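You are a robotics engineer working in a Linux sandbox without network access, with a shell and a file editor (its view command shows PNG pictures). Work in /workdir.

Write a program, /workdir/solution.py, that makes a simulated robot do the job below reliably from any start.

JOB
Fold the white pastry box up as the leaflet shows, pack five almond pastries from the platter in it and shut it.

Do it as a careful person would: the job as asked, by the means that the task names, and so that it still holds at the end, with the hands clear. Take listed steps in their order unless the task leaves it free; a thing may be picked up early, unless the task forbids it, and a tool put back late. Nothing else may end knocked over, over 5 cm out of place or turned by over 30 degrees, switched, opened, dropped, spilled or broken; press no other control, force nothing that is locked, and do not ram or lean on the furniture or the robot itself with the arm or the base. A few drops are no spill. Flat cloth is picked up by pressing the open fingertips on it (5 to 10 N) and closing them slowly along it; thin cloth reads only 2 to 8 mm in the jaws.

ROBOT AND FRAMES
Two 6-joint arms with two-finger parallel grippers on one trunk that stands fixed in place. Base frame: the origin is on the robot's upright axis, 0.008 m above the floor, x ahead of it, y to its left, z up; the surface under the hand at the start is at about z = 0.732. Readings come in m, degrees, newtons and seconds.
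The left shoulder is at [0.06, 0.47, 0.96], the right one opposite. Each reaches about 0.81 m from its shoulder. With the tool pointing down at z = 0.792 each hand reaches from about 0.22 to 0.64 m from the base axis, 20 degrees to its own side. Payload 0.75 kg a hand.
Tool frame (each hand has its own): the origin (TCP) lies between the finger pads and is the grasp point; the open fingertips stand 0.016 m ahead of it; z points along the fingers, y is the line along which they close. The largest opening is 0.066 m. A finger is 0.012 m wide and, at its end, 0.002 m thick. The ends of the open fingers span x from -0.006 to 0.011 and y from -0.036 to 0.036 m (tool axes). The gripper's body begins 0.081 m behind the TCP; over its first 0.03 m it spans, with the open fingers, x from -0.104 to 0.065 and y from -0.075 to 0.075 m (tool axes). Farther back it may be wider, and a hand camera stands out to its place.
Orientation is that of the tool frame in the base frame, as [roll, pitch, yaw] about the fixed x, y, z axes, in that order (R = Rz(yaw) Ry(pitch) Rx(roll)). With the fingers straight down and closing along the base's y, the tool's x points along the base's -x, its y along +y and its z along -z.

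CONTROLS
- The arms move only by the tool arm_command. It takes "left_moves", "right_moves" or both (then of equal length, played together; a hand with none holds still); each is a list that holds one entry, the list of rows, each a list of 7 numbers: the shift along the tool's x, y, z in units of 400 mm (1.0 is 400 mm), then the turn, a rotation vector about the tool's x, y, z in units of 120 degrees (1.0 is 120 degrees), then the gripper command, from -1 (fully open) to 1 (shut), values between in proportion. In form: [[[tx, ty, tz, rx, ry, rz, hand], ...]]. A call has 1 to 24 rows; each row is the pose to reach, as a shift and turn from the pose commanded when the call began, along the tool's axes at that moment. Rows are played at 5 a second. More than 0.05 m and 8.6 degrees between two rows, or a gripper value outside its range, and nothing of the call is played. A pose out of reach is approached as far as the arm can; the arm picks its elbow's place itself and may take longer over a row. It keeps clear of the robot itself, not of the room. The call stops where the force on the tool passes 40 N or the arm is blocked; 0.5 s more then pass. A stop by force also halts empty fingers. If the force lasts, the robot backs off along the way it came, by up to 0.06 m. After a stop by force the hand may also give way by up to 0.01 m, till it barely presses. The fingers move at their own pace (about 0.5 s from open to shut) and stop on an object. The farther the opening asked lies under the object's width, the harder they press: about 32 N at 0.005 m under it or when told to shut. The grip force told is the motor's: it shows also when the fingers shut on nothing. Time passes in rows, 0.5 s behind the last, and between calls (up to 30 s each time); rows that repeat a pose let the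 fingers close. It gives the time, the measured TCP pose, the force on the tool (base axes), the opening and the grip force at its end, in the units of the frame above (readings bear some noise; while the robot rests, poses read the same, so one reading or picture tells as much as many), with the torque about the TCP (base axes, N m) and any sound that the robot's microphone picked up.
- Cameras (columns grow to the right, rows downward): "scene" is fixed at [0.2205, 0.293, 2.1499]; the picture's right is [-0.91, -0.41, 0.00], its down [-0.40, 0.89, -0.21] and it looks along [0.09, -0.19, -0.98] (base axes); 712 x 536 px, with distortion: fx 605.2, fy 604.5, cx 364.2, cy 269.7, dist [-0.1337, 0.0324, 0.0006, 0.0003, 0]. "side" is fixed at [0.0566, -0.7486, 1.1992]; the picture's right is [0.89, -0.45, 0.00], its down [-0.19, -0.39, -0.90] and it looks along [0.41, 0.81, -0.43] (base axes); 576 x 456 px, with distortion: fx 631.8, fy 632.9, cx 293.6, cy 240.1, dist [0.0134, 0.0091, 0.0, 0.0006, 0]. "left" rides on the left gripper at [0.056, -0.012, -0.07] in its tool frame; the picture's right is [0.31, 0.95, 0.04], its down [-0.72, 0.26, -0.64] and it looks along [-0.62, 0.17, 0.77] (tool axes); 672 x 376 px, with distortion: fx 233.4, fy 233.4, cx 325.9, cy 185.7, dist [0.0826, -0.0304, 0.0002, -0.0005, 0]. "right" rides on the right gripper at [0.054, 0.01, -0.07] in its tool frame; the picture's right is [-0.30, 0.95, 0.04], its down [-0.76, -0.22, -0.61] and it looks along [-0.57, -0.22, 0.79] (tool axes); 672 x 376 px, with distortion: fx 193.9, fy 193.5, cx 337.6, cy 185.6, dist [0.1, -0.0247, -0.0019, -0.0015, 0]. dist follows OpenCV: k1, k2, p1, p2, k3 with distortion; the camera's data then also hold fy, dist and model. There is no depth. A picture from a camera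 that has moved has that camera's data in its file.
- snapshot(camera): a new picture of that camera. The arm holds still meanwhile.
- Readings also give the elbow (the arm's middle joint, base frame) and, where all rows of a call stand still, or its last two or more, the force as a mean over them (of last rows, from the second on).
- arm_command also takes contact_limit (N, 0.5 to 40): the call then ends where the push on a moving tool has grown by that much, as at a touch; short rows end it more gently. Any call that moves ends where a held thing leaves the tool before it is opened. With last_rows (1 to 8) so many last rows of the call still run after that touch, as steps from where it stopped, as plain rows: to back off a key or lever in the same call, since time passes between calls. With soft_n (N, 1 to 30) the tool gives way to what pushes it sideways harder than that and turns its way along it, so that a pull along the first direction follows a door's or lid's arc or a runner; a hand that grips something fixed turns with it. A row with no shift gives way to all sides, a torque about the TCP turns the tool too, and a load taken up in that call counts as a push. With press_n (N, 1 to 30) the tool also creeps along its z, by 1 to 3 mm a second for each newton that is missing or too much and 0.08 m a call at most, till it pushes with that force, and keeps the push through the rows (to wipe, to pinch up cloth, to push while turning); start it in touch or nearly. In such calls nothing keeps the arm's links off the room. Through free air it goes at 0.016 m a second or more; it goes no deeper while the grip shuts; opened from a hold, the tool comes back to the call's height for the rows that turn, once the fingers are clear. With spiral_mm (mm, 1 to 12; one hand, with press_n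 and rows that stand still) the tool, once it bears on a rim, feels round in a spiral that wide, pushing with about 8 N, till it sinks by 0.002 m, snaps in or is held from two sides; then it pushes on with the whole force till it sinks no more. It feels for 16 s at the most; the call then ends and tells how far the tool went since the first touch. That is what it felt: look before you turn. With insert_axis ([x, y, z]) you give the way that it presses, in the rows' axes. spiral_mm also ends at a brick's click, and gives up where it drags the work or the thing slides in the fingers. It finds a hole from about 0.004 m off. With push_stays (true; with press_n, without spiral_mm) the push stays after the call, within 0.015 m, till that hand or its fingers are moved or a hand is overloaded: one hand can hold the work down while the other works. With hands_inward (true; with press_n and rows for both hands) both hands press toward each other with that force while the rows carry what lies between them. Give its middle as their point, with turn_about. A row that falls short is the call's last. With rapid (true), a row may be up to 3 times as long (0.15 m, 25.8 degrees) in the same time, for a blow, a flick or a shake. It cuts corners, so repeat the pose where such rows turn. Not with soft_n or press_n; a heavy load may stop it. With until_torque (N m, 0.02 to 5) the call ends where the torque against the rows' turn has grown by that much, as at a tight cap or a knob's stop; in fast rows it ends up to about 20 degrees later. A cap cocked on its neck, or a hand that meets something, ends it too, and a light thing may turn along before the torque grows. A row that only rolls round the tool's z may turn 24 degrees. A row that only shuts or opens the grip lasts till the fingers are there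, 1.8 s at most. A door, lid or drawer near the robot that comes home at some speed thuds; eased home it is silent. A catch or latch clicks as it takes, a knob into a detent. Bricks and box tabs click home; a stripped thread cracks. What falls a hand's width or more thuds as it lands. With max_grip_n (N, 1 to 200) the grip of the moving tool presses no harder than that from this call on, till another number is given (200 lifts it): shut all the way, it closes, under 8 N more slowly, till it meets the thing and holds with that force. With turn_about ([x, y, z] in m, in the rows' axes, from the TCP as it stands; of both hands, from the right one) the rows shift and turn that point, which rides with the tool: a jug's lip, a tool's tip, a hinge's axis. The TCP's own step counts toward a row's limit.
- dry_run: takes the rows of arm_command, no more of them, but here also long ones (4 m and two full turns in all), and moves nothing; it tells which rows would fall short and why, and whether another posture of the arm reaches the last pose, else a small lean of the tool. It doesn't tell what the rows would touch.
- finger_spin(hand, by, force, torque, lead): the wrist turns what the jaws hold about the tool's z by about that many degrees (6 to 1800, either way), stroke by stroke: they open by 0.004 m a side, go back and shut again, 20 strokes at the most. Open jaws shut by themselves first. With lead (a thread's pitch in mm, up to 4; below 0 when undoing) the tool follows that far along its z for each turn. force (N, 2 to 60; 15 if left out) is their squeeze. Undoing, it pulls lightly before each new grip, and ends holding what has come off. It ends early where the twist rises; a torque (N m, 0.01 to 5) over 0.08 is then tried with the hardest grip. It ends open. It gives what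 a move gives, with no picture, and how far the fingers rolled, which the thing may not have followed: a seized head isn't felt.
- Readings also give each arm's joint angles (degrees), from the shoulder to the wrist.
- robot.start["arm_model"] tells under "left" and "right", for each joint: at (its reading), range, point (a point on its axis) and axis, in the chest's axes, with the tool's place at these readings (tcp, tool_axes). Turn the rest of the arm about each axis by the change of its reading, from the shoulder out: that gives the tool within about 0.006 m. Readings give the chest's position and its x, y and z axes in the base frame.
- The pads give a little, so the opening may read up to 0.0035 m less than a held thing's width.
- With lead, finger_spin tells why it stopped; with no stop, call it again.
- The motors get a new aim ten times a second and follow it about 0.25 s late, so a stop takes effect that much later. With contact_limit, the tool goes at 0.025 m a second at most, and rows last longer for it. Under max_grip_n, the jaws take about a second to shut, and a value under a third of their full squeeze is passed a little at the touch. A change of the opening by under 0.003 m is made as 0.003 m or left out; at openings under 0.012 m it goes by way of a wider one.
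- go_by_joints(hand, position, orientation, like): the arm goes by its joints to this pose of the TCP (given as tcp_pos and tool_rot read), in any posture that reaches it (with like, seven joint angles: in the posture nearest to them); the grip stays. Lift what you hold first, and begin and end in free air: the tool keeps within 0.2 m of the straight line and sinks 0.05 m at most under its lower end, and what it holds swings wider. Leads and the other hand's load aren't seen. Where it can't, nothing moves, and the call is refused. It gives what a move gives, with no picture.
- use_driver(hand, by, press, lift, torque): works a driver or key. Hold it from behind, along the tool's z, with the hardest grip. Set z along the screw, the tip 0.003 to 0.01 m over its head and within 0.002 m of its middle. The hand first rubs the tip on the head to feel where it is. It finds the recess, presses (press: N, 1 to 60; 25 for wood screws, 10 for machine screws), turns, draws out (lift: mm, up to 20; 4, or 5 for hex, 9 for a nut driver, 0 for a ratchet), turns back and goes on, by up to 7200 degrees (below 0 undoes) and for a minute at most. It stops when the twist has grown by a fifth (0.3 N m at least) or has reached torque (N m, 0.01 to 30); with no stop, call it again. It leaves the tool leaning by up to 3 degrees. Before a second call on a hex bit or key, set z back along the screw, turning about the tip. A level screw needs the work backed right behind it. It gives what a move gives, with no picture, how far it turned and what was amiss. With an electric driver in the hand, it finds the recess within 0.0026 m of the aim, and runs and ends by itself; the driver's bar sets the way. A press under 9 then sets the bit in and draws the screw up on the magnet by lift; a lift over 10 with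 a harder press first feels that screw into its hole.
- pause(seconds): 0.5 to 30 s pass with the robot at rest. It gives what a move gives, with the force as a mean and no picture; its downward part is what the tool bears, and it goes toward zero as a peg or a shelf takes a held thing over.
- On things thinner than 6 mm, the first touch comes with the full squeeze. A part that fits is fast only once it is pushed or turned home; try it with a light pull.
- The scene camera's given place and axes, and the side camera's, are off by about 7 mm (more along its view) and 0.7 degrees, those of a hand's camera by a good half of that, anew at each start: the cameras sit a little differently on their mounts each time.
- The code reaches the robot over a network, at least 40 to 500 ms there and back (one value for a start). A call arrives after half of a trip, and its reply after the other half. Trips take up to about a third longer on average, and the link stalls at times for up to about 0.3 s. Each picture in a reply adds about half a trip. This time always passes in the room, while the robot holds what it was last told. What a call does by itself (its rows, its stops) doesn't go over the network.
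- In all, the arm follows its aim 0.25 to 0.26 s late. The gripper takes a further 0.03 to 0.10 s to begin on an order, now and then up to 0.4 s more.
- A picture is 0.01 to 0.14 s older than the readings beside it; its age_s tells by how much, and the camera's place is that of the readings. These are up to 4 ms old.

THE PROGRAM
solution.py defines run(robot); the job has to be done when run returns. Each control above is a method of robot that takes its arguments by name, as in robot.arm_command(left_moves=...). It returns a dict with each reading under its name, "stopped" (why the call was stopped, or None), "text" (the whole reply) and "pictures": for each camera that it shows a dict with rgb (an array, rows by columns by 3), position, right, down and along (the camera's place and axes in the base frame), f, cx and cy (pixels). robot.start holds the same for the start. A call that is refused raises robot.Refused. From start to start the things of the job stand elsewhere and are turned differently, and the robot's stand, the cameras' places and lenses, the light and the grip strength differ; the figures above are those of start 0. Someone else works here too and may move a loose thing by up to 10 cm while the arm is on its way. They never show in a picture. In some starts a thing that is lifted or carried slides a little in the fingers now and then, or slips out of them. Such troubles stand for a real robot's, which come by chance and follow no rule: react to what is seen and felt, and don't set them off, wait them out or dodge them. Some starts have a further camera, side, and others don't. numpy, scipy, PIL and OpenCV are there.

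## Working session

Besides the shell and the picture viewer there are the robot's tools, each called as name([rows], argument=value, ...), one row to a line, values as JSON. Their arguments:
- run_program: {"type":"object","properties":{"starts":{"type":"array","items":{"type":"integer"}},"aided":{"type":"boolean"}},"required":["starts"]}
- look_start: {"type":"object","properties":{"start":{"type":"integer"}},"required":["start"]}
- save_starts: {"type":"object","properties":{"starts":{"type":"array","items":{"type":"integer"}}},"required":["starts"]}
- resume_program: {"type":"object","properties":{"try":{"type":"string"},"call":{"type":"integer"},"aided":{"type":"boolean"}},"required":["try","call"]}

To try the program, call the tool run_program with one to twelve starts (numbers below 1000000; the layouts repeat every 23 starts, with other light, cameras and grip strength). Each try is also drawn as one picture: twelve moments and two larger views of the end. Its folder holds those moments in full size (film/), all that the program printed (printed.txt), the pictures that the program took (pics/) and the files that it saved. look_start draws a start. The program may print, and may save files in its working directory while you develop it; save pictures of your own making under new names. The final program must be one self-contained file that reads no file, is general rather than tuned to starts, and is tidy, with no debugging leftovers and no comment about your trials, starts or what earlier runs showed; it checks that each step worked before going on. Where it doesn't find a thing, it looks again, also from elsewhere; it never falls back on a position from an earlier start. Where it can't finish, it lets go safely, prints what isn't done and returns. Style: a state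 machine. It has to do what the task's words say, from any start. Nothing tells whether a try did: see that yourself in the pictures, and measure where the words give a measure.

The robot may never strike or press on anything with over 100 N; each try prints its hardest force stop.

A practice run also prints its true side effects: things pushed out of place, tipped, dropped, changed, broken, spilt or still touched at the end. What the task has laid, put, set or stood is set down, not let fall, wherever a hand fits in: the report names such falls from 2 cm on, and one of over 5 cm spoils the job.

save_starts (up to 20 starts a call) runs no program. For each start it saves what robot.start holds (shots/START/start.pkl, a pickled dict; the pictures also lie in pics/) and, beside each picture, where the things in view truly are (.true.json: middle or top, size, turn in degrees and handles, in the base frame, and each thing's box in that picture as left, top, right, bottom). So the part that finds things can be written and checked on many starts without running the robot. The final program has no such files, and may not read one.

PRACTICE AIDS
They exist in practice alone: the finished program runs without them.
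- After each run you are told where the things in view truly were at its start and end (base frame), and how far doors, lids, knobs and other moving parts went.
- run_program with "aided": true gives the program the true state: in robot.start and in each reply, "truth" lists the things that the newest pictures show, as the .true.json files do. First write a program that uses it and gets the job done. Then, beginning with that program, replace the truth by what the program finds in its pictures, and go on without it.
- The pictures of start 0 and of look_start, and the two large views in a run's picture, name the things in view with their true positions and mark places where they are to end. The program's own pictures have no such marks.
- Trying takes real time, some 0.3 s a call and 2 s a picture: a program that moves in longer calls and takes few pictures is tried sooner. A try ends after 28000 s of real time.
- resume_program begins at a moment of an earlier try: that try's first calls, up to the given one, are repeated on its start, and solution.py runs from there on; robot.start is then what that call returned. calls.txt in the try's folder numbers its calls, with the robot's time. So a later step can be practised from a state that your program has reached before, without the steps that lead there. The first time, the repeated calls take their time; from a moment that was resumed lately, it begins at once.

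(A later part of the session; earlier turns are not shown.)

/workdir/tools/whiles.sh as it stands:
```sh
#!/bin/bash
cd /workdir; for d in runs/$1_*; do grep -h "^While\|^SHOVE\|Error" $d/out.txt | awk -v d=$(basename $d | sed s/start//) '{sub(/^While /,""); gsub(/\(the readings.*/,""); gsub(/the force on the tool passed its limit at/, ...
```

run_program(starts=[230,231,232,233,234,235,236,237,238,239,240,241])

```text
start 230: the program ran to its end; ended at 1921 s after 900 calls; force stops 2, the hardest at 40 N; side effects: none; picture: runs/082_start230/film.png
truly, at the start (base frame, m): white pastry box middle [0.383, 0.141, 0.733], turned 4.0 degrees; almond pastry middle [0.38, -0.292, 0.748], turned 89.0 degrees; white pastry box inside top [0.383, 0.143, 0.735], turned 4.0 degrees; almond pastry middle [0.617, -0.201, 0.748], turned -63.0 degrees; almond pastry middle [0.546, -0.241, 0.748], turned -82.0 degrees; almond pastry middle [0.492, -0.282, 0.748], turned -80.0 degrees; almond pastry middle [0.43, -0.302, 0.748], turned -100.0 degrees; white pastry box front wall middle [0.391, 0.025, 0.733], turned to -0.0 degrees (shut 90.0, open 0.0); white pastry box wall top middle [0.392, -0.003, 0.733], turned to -0.0 degrees (shut 90.0, open 0.0); white pastry box inner wall middle [0.394, -0.03, 0.733], turned to -0.0 degrees (shut 90.0, open 0.0); platter middle [0.496, -0.267, 0.736], turned 110.0 degrees; white pastry box left front ear middle [0.255, 0.015, 0.733], turned to -0.0 degrees (shut 90.0, open 0.0); white pastry box left side middle [0.247, 0.132, 0.733], turned to 0.0 degrees (shut 90.0, open 0.0); white pastry box right front ear middle [0.526, 0.033, 0.733], turned to -0.0 degrees (shut 90.0, open 0.0); white pastry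 box right side middle [0.519, 0.15, 0.733], turned to 0.0 degrees (shut 90.0, open 0.0); white pastry box back wall middle [0.375, 0.257, 0.733], turned to -0.0 degrees (shut 90.0, open 0.0)
truly, at the end (base frame, m): white pastry box middle [0.361, 0.048, 0.733], turned 4.0 degrees; almond pastry middle [0.358, 0.108, 0.747], turned 2.0 degrees; white pastry box inside top [0.361, 0.05, 0.735], turned 4.0 degrees; almond pastry middle [0.429, 0.033, 0.747], turned -86.0 degrees; almond pastry middle [0.383, 0.032, 0.747], turned -86.0 degrees; almond pastry middle [0.339, 0.031, 0.747], turned -87.0 degrees; almond pastry middle [0.295, 0.025, 0.747], turned 93.0 degrees
truly, parts that move: white pastry box front wall turns from 90 (shut) to 0 (open) degrees: -0 at the start, -0.6 to 90.5 on the way, 89.4 at the end; white pastry box wall top turns from 90 (shut) to 0 (open) degrees: -0 at the start, -0.1 to 100.9 on the way, 90 at the end; white pastry box inner wall turns from 90 (shut) to 0 (open) degrees: -0 at the start, -0 to 110.1 on the way, 89.2 at the end; white pastry box left front ear turns from 90 (shut) to 0 (open) degrees: -0 at the start, -71.9 to 147.7 on the way, 89.6 at the end; white pastry box left side turns from 90 (shut) to 0 (open) degrees: 0 at the start, -0.1 to 160.3 on the way, 90.3 at the end; white pastry box right front ear turns from 90 (shut) to 0 (open) degrees: -0 at the start, -70.4 to 141.8 on the way, 89.6 at the end; white pastry box right side turns from 90 (shut) to 0 (open) degrees: 0 at the start, 0 to 159.9 on the way, 90.2 at the end; white pastry box back wall turns from 90 (shut) to 0 (open) degrees: -0 at the start, -5.4 to 90.5 on the way, 87.5 at the end

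start 231: the program ran to its end; ended at 1634 s after 758 calls; force stops 1, the hardest at 40 N; side effects: none; picture: runs/082_start231/film.png
truly, at the start (base frame, m): white pastry box middle [0.389, 0.234, 0.751], turned 9.0 degrees; almond pastry middle [0.504, -0.157, 0.766], turned 141.0 degrees; white pastry box inside top [0.389, 0.235, 0.752], turned 9.0 degrees; almond pastry middle [0.466, -0.205, 0.766], turned -28.0 degrees; almond pastry middle [0.434, -0.263, 0.766], turned -18.0 degrees; almond pastry middle [0.56, -0.036, 0.766], turned 153.0 degrees; almond pastry middle [0.527, -0.095, 0.766], turned 141.0 degrees; white pastry box left front ear middle [0.273, 0.096, 0.751], turned to -0.0 degrees (shut 90.0, open 0.0); white pastry box left side middle [0.255, 0.212, 0.751], turned to 0.0 degrees (shut 90.0, open 0.0); white pastry box front wall middle [0.407, 0.119, 0.751], turned to -0.0 degrees (shut 90.0, open 0.0); white pastry box wall top middle [0.412, 0.091, 0.751], turned to -0.0 degrees (shut 90.0, open 0.0); white pastry box inner wall middle [0.416, 0.064, 0.751], turned to -0.0 degrees (shut 90.0, open 0.0); white pastry box left back ear middle [0.237, 0.327, 0.751], turned to 0.0 degrees (shut 90.0, open 0.0); white pastry box back wall middle [0.371, 0.348, 0.751], turned to -0.0 degrees (shut 90.0, open 0.0); white pastry box right front ear middle [0.542, 0.139, 0.751], turned to -0.0 degrees (shut 90.0, open 0.0); white pastry box right side middle [0.524, 0.255, 0.751], turned to 0.0 degrees (shut 90.0, open 0.0)
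truly, at the end (base frame, m): white pastry box middle [0.362, 0.071, 0.751], turned 1.0 degrees; almond pastry middle [0.357, 0.132, 0.765], turned -178.0 degrees; white pastry box inside top [0.362, 0.073, 0.752], turned 1.0 degrees; almond pastry middle [0.428, 0.052, 0.765], turned 91.0 degrees; almond pastry middle [0.383, 0.052, 0.765], turned 92.0 degrees; almond pastry middle [0.338, 0.05, 0.765], turned -88.0 degrees; almond pastry middle [0.295, 0.048, 0.765], turned -90.0 degrees
truly, parts that move: white pastry box left front ear turns from 90 (shut) to 0 (open) degrees: -0 at the start, -75.5 to 153 on the way, 89.6 at the end; white pastry box left side turns from 90 (shut) to 0 (open) degrees: 0 at the start, 0 to 161.4 on the way, 90.1 at the end; white pastry box front wall turns from 90 (shut) to 0 (open) degrees: -0 at the start, -1.2 to 90.5 on the way, 89.4 at the end; white pastry box wall top turns from 90 (shut) to 0 (open) degrees: -0 at the start, -0.1 to 102.4 on the way, 91.6 at the end; white pastry box inner wall turns from 90 (shut) to 0 (open) degrees: -0 at the start, -0 to 110.4 on the way, 87.5 at the end; white pastry box left back ear turns from 90 (shut) to 0 (open) degrees: 0 at the start, -75.9 to 153.2 on the way, 89.4 at the end; white pastry box back wall turns from 90 (shut) to 0 (open) degrees: -0 at the start, -2 to 90.5 on the way, 87.6 at the end; white pastry box right front ear turns from 90 (shut) to 0 (open) degrees: -0 at the start, -70.5 to 142.2 on the way, 89.6 at the end

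start 232: the program ran to its end; ended at 1707 s after 739 calls; force stops 2, the hardest at 40 N; side effects: none; picture: runs/082_start232/film.png
truly, at the start (base frame, m): white pastry box middle [0.411, 0.199, 0.741], turned 0.0 degrees; almond pastry middle [0.442, -0.242, 0.756], turned -24.0 degrees; white pastry box inside top [0.411, 0.201, 0.743], turned 0.0 degrees; almond pastry middle [0.414, -0.311, 0.756], turned 137.0 degrees; almond pastry middle [0.486, -0.195, 0.756], turned -28.0 degrees; almond pastry middle [0.548, -0.108, 0.756], turned -23.0 degrees; almond pastry middle [0.532, -0.158, 0.756], turned 157.0 degrees; white pastry box front wall middle [0.41, 0.083, 0.741], turned to -0.0 degrees (shut 90.0, open 0.0); white pastry box wall top middle [0.41, 0.055, 0.741], turned to -0.0 degrees (shut 90.0, open 0.0); white pastry box left side middle [0.275, 0.201, 0.741], turned to 0.0 degrees (shut 90.0, open 0.0); white pastry box inner wall middle [0.41, 0.028, 0.741], turned to -0.0 degrees (shut 90.0, open 0.0); white pastry box left front ear middle [0.274, 0.083, 0.741], turned to -0.0 degrees (shut 90.0, open 0.0); platter middle [0.49, -0.202, 0.745], turned 145.0 degrees; white pastry box right side middle [0.547, 0.198, 0.741], turned to 0.0 degrees (shut 90.0, open 0.0); white pastry box back wall middle [0.412, 0.316, 0.741], turned to -0.0 degrees (shut 90.0, open 0.0); white pastry box right front ear middle [0.546, 0.081, 0.741], turned to -0.0 degrees (shut 90.0, open 0.0)
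truly, at the end (base frame, m): white pastry box middle [0.353, 0.064, 0.741], turned -6.0 degrees; almond pastry middle [0.364, 0.127, 0.754], turned -7.0 degrees; white pastry box inside top [0.354, 0.066, 0.743], turned -6.0 degrees; almond pastry middle [0.418, 0.045, 0.754], turned -96.0 degrees; almond pastry middle [0.373, 0.041, 0.754], turned -96.0 degrees; almond pastry middle [0.328, 0.046, 0.754], turned -96.0 degrees; almond pastry middle [0.286, 0.056, 0.754], turned 84.0 degrees
truly, parts that move: white pastry box front wall turns from 90 (shut) to 0 (open) degrees: -0 at the start, -0.7 to 90.6 on the way, 89.4 at the end; white pastry box wall top turns from 90 (shut) to 0 (open) degrees: -0 at the start, -0.1 to 107.8 on the way, 92.6 at the end; white pastry box left side turns from 90 (shut) to 0 (open) degrees: 0 at the start, 0 to 160.1 on the way, 90 at the end; white pastry box inner wall turns from 90 (shut) to 0 (open) degrees: -0 at the start, -0 to 110 on the way, 86.5 at the end; white pastry box left front ear turns from 90 (shut) to 0 (open) degrees: -0 at the start, -71.2 to 149.8 on the way, 89.6 at the end; white pastry box right side turns from 90 (shut) to 0 (open) degrees: 0 at the start, 0 to 160.9 on the way, 90.2 at the end; white pastry box back wall turns from 90 (shut) to 0 (open) degrees: -0 at the start, -3.1 to 90.5 on the way, 87.5 at the end; white pastry box right front ear turns from 90 (shut) to 0 (open) degrees: -0 at the start, -73.6 to 139.5 on the way, 89.6 at the end

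start 233: the program ran to its end; ended at 1780 s after 755 calls; force stops 0; side effects: none; picture: runs/082_start233/film.png
truly, at the start (base frame, m): white pastry box middle [0.468, 0.231, 0.737], turned 21.0 degrees; almond pastry middle [0.402, -0.125, 0.752], turned -94.0 degrees; white pastry box inside top [0.468, 0.232, 0.738], turned 21.0 degrees; almond pastry middle [0.475, -0.137, 0.752], turned -106.0 degrees; almond pastry middle [0.592, -0.171, 0.752], turned 74.0 degrees; almond pastry middle [0.346, -0.122, 0.752], turned -92.0 degrees; almond pastry middle [0.527, -0.162, 0.752], turned -97.0 degrees; platter middle [0.467, -0.145, 0.74], turned 84.0 degrees; white pastry box left side middle [0.342, 0.181, 0.737], turned to 0.0 degrees (shut 90.0, open 0.0); white pastry box left front ear middle [0.384, 0.072, 0.737], turned to -0.0 degrees (shut 90.0, open 0.0); white pastry box left back ear middle [0.3, 0.289, 0.737], turned to 0.0 degrees (shut 90.0, open 0.0); white pastry box front wall middle [0.511, 0.122, 0.737], turned to 0.0 degrees (shut 90.0, open 0.0); white pastry box inner wall middle [0.531, 0.071, 0.737], turned to 0.0 degrees (shut 90.0, open 0.0); white pastry box wall top middle [0.521, 0.097, 0.737], turned to 0.0 degrees (shut 90.0, open 0.0); white pastry box back wall middle [0.426, 0.339, 0.737], turned to -0.0 degrees (shut 90.0, open 0.0); white pastry box left lid wing middle [0.267, 0.4, 0.737], turned to 0.0 degrees (shut 90.0, open 0.0)
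truly, at the end (base frame, m): white pastry box middle [0.37, 0.079, 0.737], turned 4.0 degrees; almond pastry middle [0.367, 0.143, 0.75], turned 4.0 degrees; white pastry box inside top [0.37, 0.08, 0.738], turned 4.0 degrees; almond pastry middle [0.438, 0.063, 0.75], turned -85.0 degrees; almond pastry middle [0.394, 0.061, 0.75], turned -85.0 degrees; almond pastry middle [0.348, 0.058, 0.75], turned -86.0 degrees; almond pastry middle [0.304, 0.061, 0.75], turned -86.0 degrees
truly, parts that move: white pastry box left side turns from 90 (shut) to 0 (open) degrees: 0 at the start, -0.1 to 159.8 on the way, 91.1 at the end; white pastry box left front ear turns from 90 (shut) to 0 (open) degrees: -0 at the start, -70.5 to 149.7 on the way, 89.6 at the end; white pastry box left back ear turns from 90 (shut) to 0 (open) degrees: 0 at the start, -70.9 to 154.1 on the way, 89.5 at the end; white pastry box front wall turns from 90 (shut) to 0 (open) degrees: 0 at the start, -0.8 to 90.5 on the way, 89.4 at the end; white pastry box inner wall turns from 90 (shut) to 0 (open) degrees: 0 at the start, 0 to 109.3 on the way, 87 at the end; white pastry box wall top turns from 90 (shut) to 0 (open) degrees: 0 at the start, -0.1 to 109.5 on the way, 92.2 at the end; white pastry box back wall turns from 90 (shut) to 0 (open) degrees: -0 at the start, -8.1 to 90.5 on the way, 87.5 at the end; white pastry box left lid wing turns from 90 (shut) to 0 (open) degrees: 0 at the start, 0 to 159.3 on the way, 93.8 at the end

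start 234: the program ran to its end; ended at 1869 s after 722 calls; force stops 0; side effects: none; picture: runs/082_start234/film.png
truly, at the start (base frame, m): white pastry box middle [0.452, 0.27, 0.733], turned 10.0 degrees; almond pastry middle [0.478, -0.142, 0.747], turned 58.0 degrees; white pastry box inside top [0.451, 0.271, 0.734], turned 10.0 degrees; almond pastry middle [0.671, -0.212, 0.747], turned 77.0 degrees; almond pastry middle [0.619, -0.17, 0.747], turned 65.0 degrees; almond pastry middle [0.431, -0.094, 0.747], turned 61.0 degrees; almond pastry middle [0.552, -0.142, 0.747], turned -106.0 degrees; white pastry box left front ear middle [0.338, 0.13, 0.733], turned to -0.0 degrees (shut 90.0, open 0.0); white pastry box left side middle [0.318, 0.246, 0.733], turned to 0.0 degrees (shut 90.0, open 0.0); white pastry box front wall middle [0.472, 0.155, 0.733], turned to -0.0 degrees (shut 90.0, open 0.0); white pastry box wall top middle [0.477, 0.128, 0.733], turned to -0.0 degrees (shut 90.0, open 0.0); white pastry box inner wall middle [0.482, 0.101, 0.733], turned to -0.0 degrees (shut 90.0, open 0.0); white pastry box left back ear middle [0.298, 0.36, 0.733], turned to 0.0 degrees (shut 90.0, open 0.0); white pastry box right front ear middle [0.606, 0.178, 0.733], turned to -0.0 degrees (shut 90.0, open 0.0); platter middle [0.549, -0.153, 0.736], turned -112.0 degrees; white pastry box back wall middle [0.431, 0.384, 0.733], turned to -0.0 degrees (shut 90.0, open 0.0)
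truly, at the end (base frame, m): white pastry box middle [0.369, 0.076, 0.733], turned 7.0 degrees; almond pastry middle [0.363, 0.138, 0.746], turned 9.0 degrees; white pastry box inside top [0.369, 0.077, 0.734], turned 7.0 degrees; almond pastry middle [0.437, 0.062, 0.746], turned 96.0 degrees; almond pastry middle [0.394, 0.056, 0.746], turned -83.0 degrees; almond pastry middle [0.347, 0.051, 0.746], turned -83.0 degrees; almond pastry middle [0.302, 0.053, 0.746], turned 96.0 degrees
truly, parts that move: white pastry box left front ear turns from 90 (shut) to 0 (open) degrees: -0 at the start, -73.3 to 152.4 on the way, 89.6 at the end; white pastry box left side turns from 90 (shut) to 0 (open) degrees: 0 at the start, -0.2 to 160.7 on the way, 89.3 at the end; white pastry box front wall turns from 90 (shut) to 0 (open) degrees: -0 at the start, -0.4 to 90.6 on the way, 89.4 at the end; white pastry box wall top turns from 90 (shut) to 0 (open) degrees: -0 at the start, -0.1 to 103.7 on the way, 90.4 at the end; white pastry box inner wall turns from 90 (shut) to 0 (open) degrees: -0 at the start, -0 to 110.4 on the way, 88.7 at the end; white pastry box left back ear turns from 90 (shut) to 0 (open) degrees: 0 at the start, -73.7 to 151.1 on the way, 89.5 at the end; white pastry box right front ear turns from 90 (shut) to 0 (open) degrees: -0 at the start, -57.6 to 149.2 on the way, 89.6 at the end; white pastry box back wall turns from 90 (shut) to 0 (open) degrees: -0 at the start, -7.2 to 90.5 on the way, 88.8 at the end

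start 235: the program ran to its end; ended at 1904 s after 771 calls; force stops 0; side effects: none; picture: runs/082_start235/film.png
truly, at the start (base frame, m): white pastry box middle [0.445, 0.221, 0.751], turned -2.0 degrees; almond pastry middle [0.448, -0.207, 0.766], turned 11.0 degrees; white pastry box inside top [0.445, 0.223, 0.752], turned -2.0 degrees; almond pastry middle [0.435, -0.314, 0.766], turned -165.0 degrees; almond pastry middle [0.426, -0.142, 0.766], turned -3.0 degrees; almond pastry middle [0.435, -0.075, 0.766], turned 173.0 degrees; almond pastry middle [0.454, -0.255, 0.766], turned -166.0 degrees; white pastry box left front ear middle [0.305, 0.108, 0.751], turned to -0.0 degrees (shut 90.0, open 0.0); white pastry box front wall middle [0.441, 0.105, 0.751], turned to -0.0 degrees (shut 90.0, open 0.0); white pastry box left side middle [0.309, 0.225, 0.751], turned to 0.0 degrees (shut 90.0, open 0.0); white pastry box wall top middle [0.44, 0.077, 0.751], turned to -0.0 degrees (shut 90.0, open 0.0); white pastry box inner wall middle [0.439, 0.05, 0.751], turned to -0.0 degrees (shut 90.0, open 0.0); white pastry box left back ear middle [0.313, 0.341, 0.751], turned to 0.0 degrees (shut 90.0, open 0.0); platter middle [0.445, -0.207, 0.755], turned 4.0 degrees; white pastry box right front ear middle [0.577, 0.099, 0.751], turned to -0.0 degrees (shut 90.0, open 0.0); white pastry box back wall middle [0.449, 0.337, 0.751], turned to -0.0 degrees (shut 90.0, open 0.0)
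truly, at the end (base frame, m): white pastry box middle [0.347, 0.082, 0.751], turned 8.0 degrees; almond pastry middle [0.333, 0.141, 0.765], turned 8.0 degrees; white pastry box inside top [0.346, 0.084, 0.752], turned 8.0 degrees; almond pastry middle [0.414, 0.071, 0.765], turned -82.0 degrees; almond pastry middle [0.37, 0.066, 0.765], turned -83.0 degrees; almond pastry middle [0.325, 0.068, 0.765], turned -82.0 degrees; almond pastry middle [0.283, 0.056, 0.765], turned -82.0 degrees
truly, parts that move: white pastry box left front ear turns from 90 (shut) to 0 (open) degrees: -0 at the start, -71.5 to 149.9 on the way, 89.6 at the end; white pastry box front wall turns from 90 (shut) to 0 (open) degrees: -0 at the start, -0.8 to 90.5 on the way, 89.4 at the end; white pastry box left side turns from 90 (shut) to 0 (open) degrees: 0 at the start, -0.1 to 160.1 on the way, 90.1 at the end; white pastry box wall top turns from 90 (shut) to 0 (open) degrees: -0 at the start, -0.1 to 105.9 on the way, 91 at the end; white pastry box inner wall turns from 90 (shut) to 0 (open) degrees: -0 at the start, -0 to 110.4 on the way, 88.1 at the end; white pastry box left back ear turns from 90 (shut) to 0 (open) degrees: 0 at the start, -71.9 to 152.4 on the way, 89.4 at the end; white pastry box right front ear turns from 90 (shut) to 0 (open) degrees: -0 at the start, -74.9 to 139.6 on the way, 89.6 at the end; white pastry box back wall turns from 90 (shut) to 0 (open) degrees: -0 at the start, -3.3 to 90.5 on the way, 87.5 at the end

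start 236: the program ran to its end; ended at 30 s after 15 calls; force stops 0; side effects: none; picture: runs/082_start236/film.png
truly, at the start (base frame, m): white pastry box middle [0.418, 0.186, 0.738], turned 16.0 degrees; almond pastry middle [0.377, -0.111, 0.751], turned 67.0 degrees; white pastry box inside top [0.417, 0.188, 0.739], turned 16.0 degrees; almond pastry middle [0.448, -0.142, 0.751], turned 63.0 degrees; almond pastry middle [0.552, -0.229, 0.751], turned -116.0 degrees; almond pastry middle [0.49, -0.187, 0.751], turned 72.0 degrees; almond pastry middle [0.611, -0.239, 0.751], turned 53.0 degrees; white pastry box left front ear middle [0.319, 0.036, 0.738], turned to -0.0 degrees (shut 90.0, open 0.0); white pastry box left side middle [0.287, 0.149, 0.738], turned to 0.0 degrees (shut 90.0, open 0.0); white pastry box front wall middle [0.449, 0.075, 0.738], turned to -0.0 degrees (shut 90.0, open 0.0); white pastry box wall top middle [0.457, 0.048, 0.738], turned to -0.0 degrees (shut 90.0, open 0.0); white pastry box inner wall middle [0.465, 0.021, 0.738], turned to -0.0 degrees (shut 90.0, open 0.0); white pastry box left back ear middle [0.255, 0.261, 0.738], turned to 0.0 degrees (shut 90.0, open 0.0); white pastry box back wall middle [0.386, 0.298, 0.738], turned to -0.0 degrees (shut 90.0, open 0.0); white pastry box right front ear middle [0.581, 0.111, 0.738], turned to -0.0 degrees (shut 90.0, open 0.0); white pastry box right side middle [0.549, 0.224, 0.738], turned to 0.0 degrees (shut 90.0, open 0.0)
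truly, at the end (base frame, m): white pastry box middle [0.418, 0.186, 0.738], turned 16.0 degrees; almond pastry middle [0.377, -0.111, 0.751], turned 67.0 degrees; white pastry box inside top [0.417, 0.188, 0.739], turned 16.0 degrees; almond pastry middle [0.448, -0.142, 0.751], turned 63.0 degrees; almond pastry middle [0.552, -0.229, 0.751], turned -116.0 degrees; almond pastry middle [0.49, -0.187, 0.751], turned 72.0 degrees; almond pastry middle [0.611, -0.239, 0.751], turned 53.0 degrees; white pastry box lid flap middle [0.327, 0.508, 0.738], turned to 0.0 degrees (shut 90.0, open 0.0)
truly, parts that move: white pastry box left front ear turns from 90 (shut) to 0 (open) degrees: -0 at the start, -0 to -0 on the way, -0 at the end; white pastry box left side turns from 90 (shut) to 0 (open) degrees: 0 at the start, 0 to 0 on the way, 0 at the end; white pastry box front wall turns from 90 (shut) to 0 (open) degrees: -0 at the start, -0 to -0 on the way, -0 at the end; white pastry box wall top turns from 90 (shut) to 0 (open) degrees: -0 at the start, -0 to -0 on the way, -0 at the end; white pastry box inner wall turns from 90 (shut) to 0 (open) degrees: -0 at the start, -0 to -0 on the way, -0 at the end; white pastry box left back ear turns from 90 (shut) to 0 (open) degrees: 0 at the start, 0 to 0 on the way, 0 at the end; white pastry box back wall turns from 90 (shut) to 0 (open) degrees: -0 at the start, -0 to -0 on the way, -0 at the end; white pastry box right front ear turns from 90 (shut) to 0 (open) degrees: -0 at the start, -0 to -0 on the way, -0 at the end

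start 237: the program ran to its end; ended at 25 s after 15 calls; force stops 0; side effects: none; picture: runs/082_start237/film.png
truly, at the start (base frame, m): white pastry box middle [0.444, 0.232, 0.741], turned 12.0 degrees; almond pastry middle [0.62, -0.166, 0.755], turned -108.0 degrees; white pastry box inside top [0.444, 0.234, 0.742], turned 12.0 degrees; almond pastry middle [0.498, -0.151, 0.755], turned -117.0 degrees; almond pastry middle [0.568, -0.132, 0.755], turned 87.0 degrees; almond pastry middle [0.445, -0.142, 0.755], turned 66.0 degrees; almond pastry middle [0.679, -0.165, 0.755], turned 59.0 degrees; white pastry box left side middle [0.311, 0.203, 0.741], turned to 0.0 degrees (shut 90.0, open 0.0); white pastry box left front ear middle [0.336, 0.088, 0.741], turned to -0.0 degrees (shut 90.0, open 0.0); white pastry box left back ear middle [0.287, 0.316, 0.741], turned to 0.0 degrees (shut 90.0, open 0.0); white pastry box front wall middle [0.469, 0.118, 0.741], turned to -0.0 degrees (shut 90.0, open 0.0); white pastry box wall top middle [0.475, 0.091, 0.741], turned to -0.0 degrees (shut 90.0, open 0.0); white pastry box inner wall middle [0.481, 0.064, 0.741], turned to -0.0 degrees (shut 90.0, open 0.0); white pastry box back wall middle [0.42, 0.346, 0.741], turned to -0.0 degrees (shut 90.0, open 0.0); white pastry box left lid wing middle [0.272, 0.431, 0.741], turned to 0.0 degrees (shut 90.0, open 0.0); white pastry box right side middle [0.578, 0.261, 0.741], turned to 0.0 degrees (shut 90.0, open 0.0)
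truly, at the end (base frame, m): white pastry box middle [0.444, 0.232, 0.741], turned 12.0 degrees; almond pastry middle [0.62, -0.166, 0.755], turned -108.0 degrees; white pastry box inside top [0.444, 0.234, 0.742], turned 12.0 degrees; almond pastry middle [0.498, -0.151, 0.755], turned -117.0 degrees; almond pastry middle [0.568, -0.132, 0.755], turned 87.0 degrees; almond pastry middle [0.445, -0.142, 0.755], turned 66.0 degrees; almond pastry middle [0.679, -0.165, 0.755], turned 59.0 degrees; white pastry box lid flap middle [0.374, 0.558, 0.741], turned to 0.0 degrees (shut 90.0, open 0.0)
truly, parts that move: white pastry box left side turns from 90 (shut) to 0 (open) degrees: 0 at the start, 0 to 0 on the way, 0 at the end; white pastry box left front ear turns from 90 (shut) to 0 (open) degrees: -0 at the start, -0 to -0 on the way, -0 at the end; white pastry box left back ear turns from 90 (shut) to 0 (open) degrees: 0 at the start, 0 to 0 on the way, 0 at the end; white pastry box front wall turns from 90 (shut) to 0 (open) degrees: -0 at the start, -0 to -0 on the way, -0 at the end; white pastry box wall top turns from 90 (shut) to 0 (open) degrees: -0 at the start, -0 to -0 on the way, -0 at the end; white pastry box inner wall turns from 90 (shut) to 0 (open) degrees: -0 at the start, -0 to -0 on the way, -0 at the end; white pastry box back wall turns from 90 (shut) to 0 (open) degrees: -0 at the start, -0 to -0 on the way, -0 at the end; white pastry box left lid wing turns from 90 (shut) to 0 (open) degrees: 0 at the start, 0 to 0 on the way, 0 at the end

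start 238: the program ran to its end; ended at 1670 s after 806 calls; force stops 0; side effects: none; picture: runs/082_start238/film.png
truly, at the start (base frame, m): white pastry box middle [0.39, 0.177, 0.749], turned 17.0 degrees; almond pastry middle [0.583, -0.17, 0.762], turned -109.0 degrees; white pastry box inside top [0.389, 0.179, 0.75], turned 17.0 degrees; almond pastry middle [0.518, -0.147, 0.762], turned -82.0 degrees; almond pastry middle [0.457, -0.174, 0.762], turned 90.0 degrees; almond pastry middle [0.406, -0.147, 0.762], turned -87.0 degrees; almond pastry middle [0.327, -0.132, 0.762], turned 90.0 degrees; white pastry box left side middle [0.259, 0.138, 0.749], turned to 0.0 degrees (shut 90.0, open 0.0); white pastry box front wall middle [0.423, 0.066, 0.749], turned to -0.0 degrees (shut 90.0, open 0.0); white pastry box left front ear middle [0.293, 0.025, 0.749], turned to -0.0 degrees (shut 90.0, open 0.0); white pastry box wall top middle [0.431, 0.039, 0.749], turned to -0.0 degrees (shut 90.0, open 0.0); white pastry box inner wall middle [0.439, 0.013, 0.749], turned to -0.0 degrees (shut 90.0, open 0.0); platter middle [0.459, -0.155, 0.752], turned 86.0 degrees; white pastry box left back ear middle [0.226, 0.248, 0.749], turned to 0.0 degrees (shut 90.0, open 0.0); white pastry box back wall middle [0.356, 0.288, 0.749], turned to -0.0 degrees (shut 90.0, open 0.0); white pastry box right side middle [0.52, 0.216, 0.749], turned to 0.0 degrees (shut 90.0, open 0.0)
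truly, at the end (base frame, m): white pastry box middle [0.358, 0.078, 0.749], turned 7.0 degrees; almond pastry middle [0.354, 0.141, 0.761], turned -177.0 degrees; white pastry box inside top [0.358, 0.08, 0.75], turned 7.0 degrees; almond pastry middle [0.424, 0.072, 0.761], turned -83.0 degrees; almond pastry middle [0.38, 0.063, 0.761], turned 97.0 degrees; almond pastry middle [0.336, 0.057, 0.761], turned -83.0 degrees; almond pastry middle [0.294, 0.057, 0.761], turned 97.0 degrees
truly, parts that move: white pastry box left side turns from 90 (shut) to 0 (open) degrees: 0 at the start, -0.1 to 161.1 on the way, 90.1 at the end; white pastry box front wall turns from 90 (shut) to 0 (open) degrees: -0 at the start, -1.3 to 90.5 on the way, 89.4 at the end; white pastry box left front ear turns from 90 (shut) to 0 (open) degrees: -0 at the start, -74.7 to 153.4 on the way, 89.6 at the end; white pastry box wall top turns from 90 (shut) to 0 (open) degrees: -0 at the start, -0.1 to 102.5 on the way, 92.3 at the end; white pastry box inner wall turns from 90 (shut) to 0 (open) degrees: -0 at the start, -0 to 109.3 on the way, 86.9 at the end; white pastry box left back ear turns from 90 (shut) to 0 (open) degrees: 0 at the start, -75.1 to 155.7 on the way, 89.4 at the end; white pastry box back wall turns from 90 (shut) to 0 (open) degrees: -0 at the start, -7.5 to 90.5 on the way, 87.5 at the end; white pastry box right side turns from 90 (shut) to 0 (open) degrees: 0 at the start, 0 to 161 on the way, 90.3 at the end

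start 239: the program ran to its end; ended at 1861 s after 769 calls; force stops 0; side effects: none; picture: runs/082_start239/film.png
truly, at the start (base frame, m): white pastry box middle [0.339, 0.092, 0.748], turned 8.0 degrees; almond pastry middle [0.554, -0.187, 0.763], turned -58.0 degrees; white pastry box inside top [0.338, 0.094, 0.75], turned 8.0 degrees; almond pastry middle [0.47, -0.284, 0.763], turned 137.0 degrees; almond pastry middle [0.516, -0.244, 0.763], turned -59.0 degrees; almond pastry middle [0.334, -0.388, 0.763], turned -51.0 degrees; almond pastry middle [0.392, -0.342, 0.763], turned -65.0 degrees; platter middle [0.451, -0.29, 0.752], turned -49.0 degrees; white pastry box front wall middle [0.355, -0.023, 0.748], turned to -0.0 degrees (shut 90.0, open 0.0); white pastry box left front ear middle [0.221, -0.043, 0.748], turned to -0.0 degrees (shut 90.0, open 0.0); white pastry box wall top middle [0.359, -0.05, 0.748], turned to -0.0 degrees (shut 90.0, open 0.0); white pastry box left side middle [0.204, 0.073, 0.748], turned to 0.0 degrees (shut 90.0, open 0.0); white pastry box inner wall middle [0.363, -0.077, 0.748], turned to -0.0 degrees (shut 90.0, open 0.0); white pastry box back wall middle [0.322, 0.208, 0.748], turned to -0.0 degrees (shut 90.0, open 0.0); white pastry box left back ear middle [0.188, 0.188, 0.748], turned to 0.0 degrees (shut 90.0, open 0.0); white pastry box right front ear middle [0.49, -0.004, 0.748], turned to -0.0 degrees (shut 90.0, open 0.0)
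truly, at the end (base frame, m): white pastry box middle [0.377, 0.07, 0.748], turned 6.0 degrees; almond pastry middle [0.372, 0.13, 0.762], turned 4.0 degrees; white pastry box inside top [0.376, 0.071, 0.75], turned 6.0 degrees; almond pastry middle [0.443, 0.057, 0.762], turned -84.0 degrees; almond pastry middle [0.4, 0.053, 0.762], turned 97.0 degrees; almond pastry middle [0.355, 0.044, 0.762], turned -85.0 degrees; almond pastry middle [0.312, 0.043, 0.762], turned -85.0 degrees
truly, parts that move: white pastry box front wall turns from 90 (shut) to 0 (open) degrees: -0 at the start, -1.7 to 90.6 on the way, 89.4 at the end; white pastry box left front ear turns from 90 (shut) to 0 (open) degrees: -0 at the start, -73.1 to 151.9 on the way, 89.6 at the end; white pastry box wall top turns from 90 (shut) to 0 (open) degrees: -0 at the start, -0.1 to 101.9 on the way, 90.1 at the end; white pastry box left side turns from 90 (shut) to 0 (open) degrees: 0 at the start, 0 to 160.7 on the way, 90.2 at the end; white pastry box inner wall turns from 90 (shut) to 0 (open) degrees: -0 at the start, -0 to 109 on the way, 89.1 at the end; white pastry box back wall turns from 90 (shut) to 0 (open) degrees: -0 at the start, -2.3 to 90.5 on the way, 87.5 at the end; white pastry box left back ear turns from 90 (shut) to 0 (open) degrees: 0 at the start, -73.5 to 150.4 on the way, 89.4 at the end; white pastry box right front ear turns from 90 (shut) to 0 (open) degrees: -0 at the start, -73.2 to 146.1 on the way, 89.6 at the end

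start 240: the program ran to its end; ended at 1679 s after 706 calls; force stops 0; side effects: none; picture: runs/082_start240/film.png
truly, at the start (base frame, m): white pastry box middle [0.438, 0.106, 0.743], turned 5.0 degrees; almond pastry middle [0.422, -0.235, 0.758], turned -106.0 degrees; white pastry box inside top [0.438, 0.108, 0.744], turned 5.0 degrees; almond pastry middle [0.36, -0.23, 0.758], turned 83.0 degrees; almond pastry middle [0.463, -0.273, 0.758], turned 67.0 degrees; almond pastry middle [0.596, -0.279, 0.758], turned 76.0 degrees; almond pastry middle [0.545, -0.268, 0.758], turned 74.0 degrees; white pastry box left side middle [0.302, 0.094, 0.743], turned to 0.0 degrees (shut 90.0, open 0.0); white pastry box left front ear middle [0.314, -0.023, 0.743], turned to -0.0 degrees (shut 90.0, open 0.0); white pastry box front wall middle [0.449, -0.009, 0.743], turned to -0.0 degrees (shut 90.0, open 0.0); white pastry box wall top middle [0.451, -0.037, 0.743], turned to -0.0 degrees (shut 90.0, open 0.0); white pastry box inner wall middle [0.454, -0.064, 0.743], turned to -0.0 degrees (shut 90.0, open 0.0); white pastry box left back ear middle [0.292, 0.209, 0.743], turned to 0.0 degrees (shut 90.0, open 0.0); white pastry box back wall middle [0.427, 0.222, 0.743], turned to -0.0 degrees (shut 90.0, open 0.0); platter middle [0.477, -0.264, 0.747], turned -106.0 degrees; white pastry box right side middle [0.574, 0.119, 0.743], turned to 0.0 degrees (shut 90.0, open 0.0)
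truly, at the end (base frame, m): white pastry box middle [0.386, 0.058, 0.743], turned 4.0 degrees; almond pastry middle [0.385, 0.122, 0.757], turned 4.0 degrees; white pastry box inside top [0.386, 0.06, 0.744], turned 4.0 degrees; almond pastry middle [0.45, 0.049, 0.757], turned 94.0 degrees; almond pastry middle [0.405, 0.036, 0.757], turned -86.0 degrees; almond pastry middle [0.362, 0.039, 0.757], turned -86.0 degrees; almond pastry middle [0.321, 0.036, 0.757], turned 92.0 degrees
truly, parts that move: white pastry box left side turns from 90 (shut) to 0 (open) degrees: 0 at the start, 0 to 155.8 on the way, 90 at the end; white pastry box left front ear turns from 90 (shut) to 0 (open) degrees: -0 at the start, -56.4 to 152.5 on the way, 89.6 at the end; white pastry box front wall turns from 90 (shut) to 0 (open) degrees: -0 at the start, -0.9 to 90.6 on the way, 89.4 at the end; white pastry box wall top turns from 90 (shut) to 0 (open) degrees: -0 at the start, -0.1 to 107.4 on the way, 93.1 at the end; white pastry box inner wall turns from 90 (shut) to 0 (open) degrees: -0 at the start, -0 to 110.7 on the way, 86.1 at the end; white pastry box left back ear turns from 90 (shut) to 0 (open) degrees: 0 at the start, -56.6 to 152.4 on the way, 89.4 at the end; white pastry box back wall turns from 90 (shut) to 0 (open) degrees: -0 at the start, -1.8 to 90.5 on the way, 87.5 at the end; white pastry box right side turns from 90 (shut) to 0 (open) degrees: 0 at the start, 0 to 157.1 on the way, 90.5 at the end

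start 241: the program ran to its end; ended at 1849 s after 822 calls; force stops 0; side effects: none; picture: runs/082_start241/film.png
truly, at the start (base frame, m): white pastry box middle [0.401, 0.173, 0.734], turned 5.0 degrees; almond pastry middle [0.469, -0.163, 0.748], turned 123.0 degrees; white pastry box inside top [0.401, 0.175, 0.735], turned 5.0 degrees; almond pastry middle [0.42, -0.216, 0.748], turned 115.0 degrees; almond pastry middle [0.611, -0.041, 0.748], turned 128.0 degrees; almond pastry middle [0.574, -0.099, 0.748], turned -45.0 degrees; almond pastry middle [0.514, -0.125, 0.748], turned 137.0 degrees; white pastry box left side middle [0.265, 0.162, 0.734], turned to 0.0 degrees (shut 90.0, open 0.0); white pastry box left front ear middle [0.276, 0.045, 0.734], turned to -0.0 degrees (shut 90.0, open 0.0); white pastry box front wall middle [0.411, 0.058, 0.734], turned to -0.0 degrees (shut 90.0, open 0.0); white pastry box wall top middle [0.414, 0.03, 0.734], turned to -0.0 degrees (shut 90.0, open 0.0); white pastry box inner wall middle [0.416, 0.003, 0.734], turned to -0.0 degrees (shut 90.0, open 0.0); white pastry box left back ear middle [0.255, 0.277, 0.734], turned to 0.0 degrees (shut 90.0, open 0.0); white pastry box back wall middle [0.391, 0.289, 0.734], turned to -0.0 degrees (shut 90.0, open 0.0); platter middle [0.516, -0.138, 0.737], turned -52.0 degrees; white pastry box right side middle [0.537, 0.185, 0.734], turned to 0.0 degrees (shut 90.0, open 0.0)
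truly, at the end (base frame, m): white pastry box middle [0.368, 0.062, 0.734], turned 6.0 degrees; almond pastry middle [0.361, 0.121, 0.747], turned 5.0 degrees; white pastry box inside top [0.367, 0.063, 0.735], turned 6.0 degrees; almond pastry middle [0.434, 0.051, 0.747], turned 97.0 degrees; almond pastry middle [0.39, 0.044, 0.747], turned 96.0 degrees; almond pastry middle [0.347, 0.037, 0.747], turned 95.0 degrees; almond pastry middle [0.305, 0.037, 0.747], turned 96.0 degrees
truly, parts that move: white pastry box left side turns from 90 (shut) to 0 (open) degrees: 0 at the start, -0.1 to 160.6 on the way, 89.3 at the end; white pastry box left front ear turns from 90 (shut) to 0 (open) degrees: -0 at the start, -72.9 to 148.6 on the way, 89.6 at the end; white pastry box front wall turns from 90 (shut) to 0 (open) degrees: -0 at the start, -0.5 to 90.6 on the way, 89.4 at the end; white pastry box wall top turns from 90 (shut) to 0 (open) degrees: -0 at the start, -0.1 to 103.6 on the way, 90.8 at the end; white pastry box inner wall turns from 90 (shut) to 0 (open) degrees: -0 at the start, -0 to 110.9 on the way, 88.4 at the end; white pastry box left back ear turns from 90 (shut) to 0 (open) degrees: 0 at the start, -73.3 to 150.3 on the way, 89.4 at the end; white pastry box back wall turns from 90 (shut) to 0 (open) degrees: -0 at the start, -2.1 to 90.5 on the way, 87.5 at the end; white pastry box right side turns from 90 (shut) to 0 (open) degrees: 0 at the start, 0 to 161.1 on the way, 90.3 at the end
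```

```bash
cd /workdir; head -20 runs/082_start236/out.txt runs/082_start237/out.txt; cat runs/082_start236/calls.txt; tools/whiles.sh 082; grep -h '^platter' runs/082_start23[0-3]/out.txt | head -24; ls runs/082_start236/pics
```

```text
==> runs/082_start236/out.txt <==
platter scene ('489,-195', '166,78')
Not done: finding the flat box, folding the sides up, folding the ears in, raising the front wall, bending the inner wall, locking the inner wall, folding the wings and the flap, raising the lid, packing the pastries, shutting the box
overwrite_input=overwrite_input,
                    method=method)
    r = func(a, **kwargs)
    result = _quantile(arr,
                       quantiles=q,
    ...<2 lines>...
                       out=out,
                       weights=wgt)
    slices_having_nans = np.isnan(arr[-1, ...])
                                  ~~~^^^^^^^^^
IndexError: index -1 is out of bounds for axis 0 with size 0


==> runs/082_start237/out.txt <==
platter scene ('570,-144', '168,82')
Not done: finding the flat box, folding the sides up, folding the ears in, raising the front wall, bending the inner wall, locking the inner wall, folding the wings and the flap, raising the lid, packing the pastries, shutting the box
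overwrite_input=overwrite_input,
                    method=method)
    r = func(a, **kwargs)
    result = _quantile(arr,
                       quantiles=q,
    ...<2 lines>...
                       out=out,
                       weights=wgt)
    slices_having_nans = np.isnan(arr[-1, ...])
                                  ~~~^^^^^^^^^
IndexError: index -1 is out of bounds for axis 0 with size 0

1 2.2 s go_by_joints
2 4.5 s go_by_joints
3 6.3 s go_by_joints
4 6.7 s snapshot
5 10.0 s go_by_joints
6 12.3 s go_by_joints
7 13.7 s pause
8 14.1 s snapshot
9 16.6 s go_by_joints
10 18.9 s go_by_joints
11 20.3 s snapshot
12 25.9 s go_by_joints
13 27.3 s pause
14 27.7 s snapshot
15 29.6 s go_by_joints
  1 082_230 locking the inner wall: (left hand): F 40 N 
  1 082_230 locking the inner wall: (right hand): F 40 N 
  1 082_231 locking the inner wall: (right hand): F 40 N 
  1 082_232 locking the inner wall: (left hand): F 40 N 
  1 082_232 locking the inner wall: (right hand): F 40 N 
  1 082_236 IndexError: index -1 is out of bounds for axis 0 with size 0
  1 082_237 IndexError: index -1 is out of bounds for axis 0 with size 0
  1 082_241 packing the pastries: (right hand): the held thing left the tool; the commanded pose is now the measured one
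platter scene ('492,-276', '172,78')
platter right ('480,-279', '164,74')
platter scene ('504,-267', '172,78')
platter scene ('504,-267', '172,78')
platter right ('504,-267', '170,76')
platter scene ('504,-264', '172,78')
platter scene ('504,-264', '172,78')
platter right ('504,-267', '170,76')
platter scene ('504,-264', '172,78')
platter scene ('504,-264', '172,78')
platter scene ('504,-264', '172,78')
platter scene ('504,-264', '172,79')
platter scene ('492,-174', '184,80')
platter right ('468,-165', '162,80')
platter scene ('495,-162', '182,80')
platter scene ('495,-162', '182,80')
platter right ('483,-183', '156,80')
platter scene ('495,-165', '182,80')
platter scene ('495,-165', '182,80')
platter right ('477,-195', '146,80')
platter scene ('495,-165', '182,80')
platter scene ('495,-165', '182,80')
platter scene ('495,-165', '182,80')
platter scene ('495,-165', '182,80')
000_left.json
000_left.png
000_right.json
000_right.png
000_scene.json
000_scene.png
000_side.json
000_side.png
005_scene.json
005_scene.png
010_left.json
010_left.png
014_scene.json
014_scene.png
018_right.json
018_right.png
```

View /workdir/runs/082_start236/pics/018_right.png

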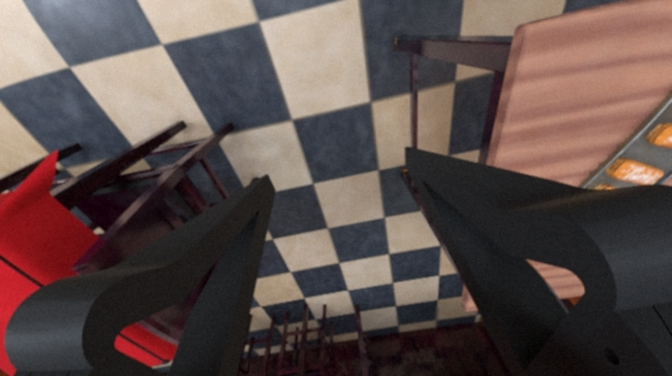

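```bash
cd /workdir && grep -h -B2 '! .*passed its limit' runs/082_*/out.txt runs/075_start101/out.txt runs/074_start{80,81,71}/out.txt | sed 's/the force on the tool passed.*//' | cut -c1-120; for d in runs/082_*; do echo $(grep -h ' grip [lr]' $d/out.txt | awk '{print $NF}'); done; grep -B4 -A8 'left the tool' runs/082_start241/out.txt | tail -14 | cut -c1-130
```

```text
482 9 6 N 199 r-6,-72,34 e-6,-1,-7 F-8,-16,6 g48/0 l-2,47,3 e-2,2,1 F-7,5,20 g40/0  
483 9 7 N 216 r-6,-73,28 e-6,-1,-7 F-10,-25,5 g44/4 l-1,48,3 e-1,3,1 F-7,4,20 g40/0  
   ! 484 stopped in row 3 (left hand): 
--
510 home r-2,-83,18 e-2,5,10 F-12,-19,25 g22/24  
511 squeezed r-1,-88,18 e-1,1,6 F3,15,3 g10/22  
   ! 512 stopped in row 10 (right hand): 
--
393 home r2,-84,27 e2,5,18 F-11,-20,21 g18/30  
394 squeezed r3,-87,28 e3,2,17 F7,16,3 g9/28  
   ! 395 heard: click, click stopped in row 9 (right hand): 
--
368 9 6 N 216 r-5,-73,29 e-5,-1,-6 F-10,-25,7 g44/7 l1,47,3 e1,2,2 F-2,4,18 g40/1  
369 9 7 N 225 r-3,-76,26 e-3,0,0 F-3,-11,14 g36/14 l1,47,3 e1,2,1 F-2,5,20 g40/0  
   ! 370 stopped in row 2 (left hand): 
--
411 home r1,-83,24 e1,5,16 F-12,-17,27 g20/33  
412 squeezed r1,-87,25 e1,2,13 F8,13,8 g9/32  
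   ! 413 heard: click, click stopped in row 10 (right hand): 
--
390 9 6 N 202 r-6,-71,32 e-6,-1,-9 F-8,-20,5 g49/2 l-1,47,2 e-1,2,0 F-6,5,20 g40/0  
391 9 8 N 221 r-5,-75,25 e-5,-2,-8 F-12,-31,6 g43/5 l-1,48,2 e-1,3,0 F-6,6,20 g40/0  
   ! 392 stopped in row 2 (left hand): 
--
393 t903 >> seat_front
398 top l0,-86,52 e0,0,-1 F12,-15,16 g60/0  
   ! 399 stopped in row 9 (left hand): 
--
408 t936 >> seat_front
413 top l2,-84,52 e2,3,-1 F4,-4,13 g60/0  
   ! 414 stopped in row 10 (left hand): 
--
396 9 5 N 201 r-6,-71,32 e-6,-1,-9 F-7,-20,6 g48/1 l-2,48,1 e-2,3,0 F-2,1,16 g40/0  
397 9 6 N 221 r-6,-74,26 e-6,-2,-8 F-11,-30,6 g43/4 l-1,48,2 e-1,3,0 F-2,2,16 g40/0  
   ! 398 stopped in row 2 (left hand): 
--
348 9 5 N 219 r-6,-74,27 e-6,-2,-7 F-9,-22,7 g42/4 l0,46,4 e0,1,2 F-4,1,18 g40/0  
349 9 6 N 230 r-3,-77,23 e-3,0,-1 F5,5,9 g34/10 l0,47,4 e0,2,2 F-4,4,20 g40/0  
   ! 350 stopped in row 3 (left hand): 
g29/2 g26/4 g26/4 g25/8 g28/2
g30/3 g31/3 g29/5 g28/5 g31/2 g30/3
g30/4 g32/1 g32/1 g28/3 g32/1
g31/4 g32/2 g33/1 g33/1 g33/1
g30/4 g31/4 g31/3 g31/3 g32/2
g29/4 g29/4 g31/1 g32/2 g29/3


g29/3 g28/4 g28/3 g27/4 g28/3
g28/4 g26/4 g30/1 g29/2 g29/3
g30/1 g29/2 g29/2 g28/4 g29/2
g30/1 g31/2 g28/4 g29/2 g30/2 g31/1
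584 t1342 >> move_pastry
584 hover 1 23,-284 77,-235 189,-184 128,-202 232,-130
587 at r191,-184,16 e0,-1,2 F-11,-10,7 g50/0  
588 grip r191,-182,13 e1,1,1 F-11,-11,7 g30/1  
   ! 589 stopped in row 6 (right hand): the held thing left the tool; the commanded pose is now the measured one
While packing the pastries: stopped in row 6 (right hand): the held thing left the tool; the commanded pose is now the measured on
596 see m0.014 B371,68 6
platter scene ('522,-135', '172,74')
platter right ('522,-135', '174,74')
605 pastries 2 23,-284 77,-235 184,-175 127,-202 232,-130
610 slot 0 right gap 0.051 tilt [-18. -26.]  
610 t1397 >> move_pastry
610 hover 1 23,-284 77,-235 186,-178 127,-202 232,-130
613 at r187,-177,11 e0,0,-1 F-13,-12,5 g50/0  
```

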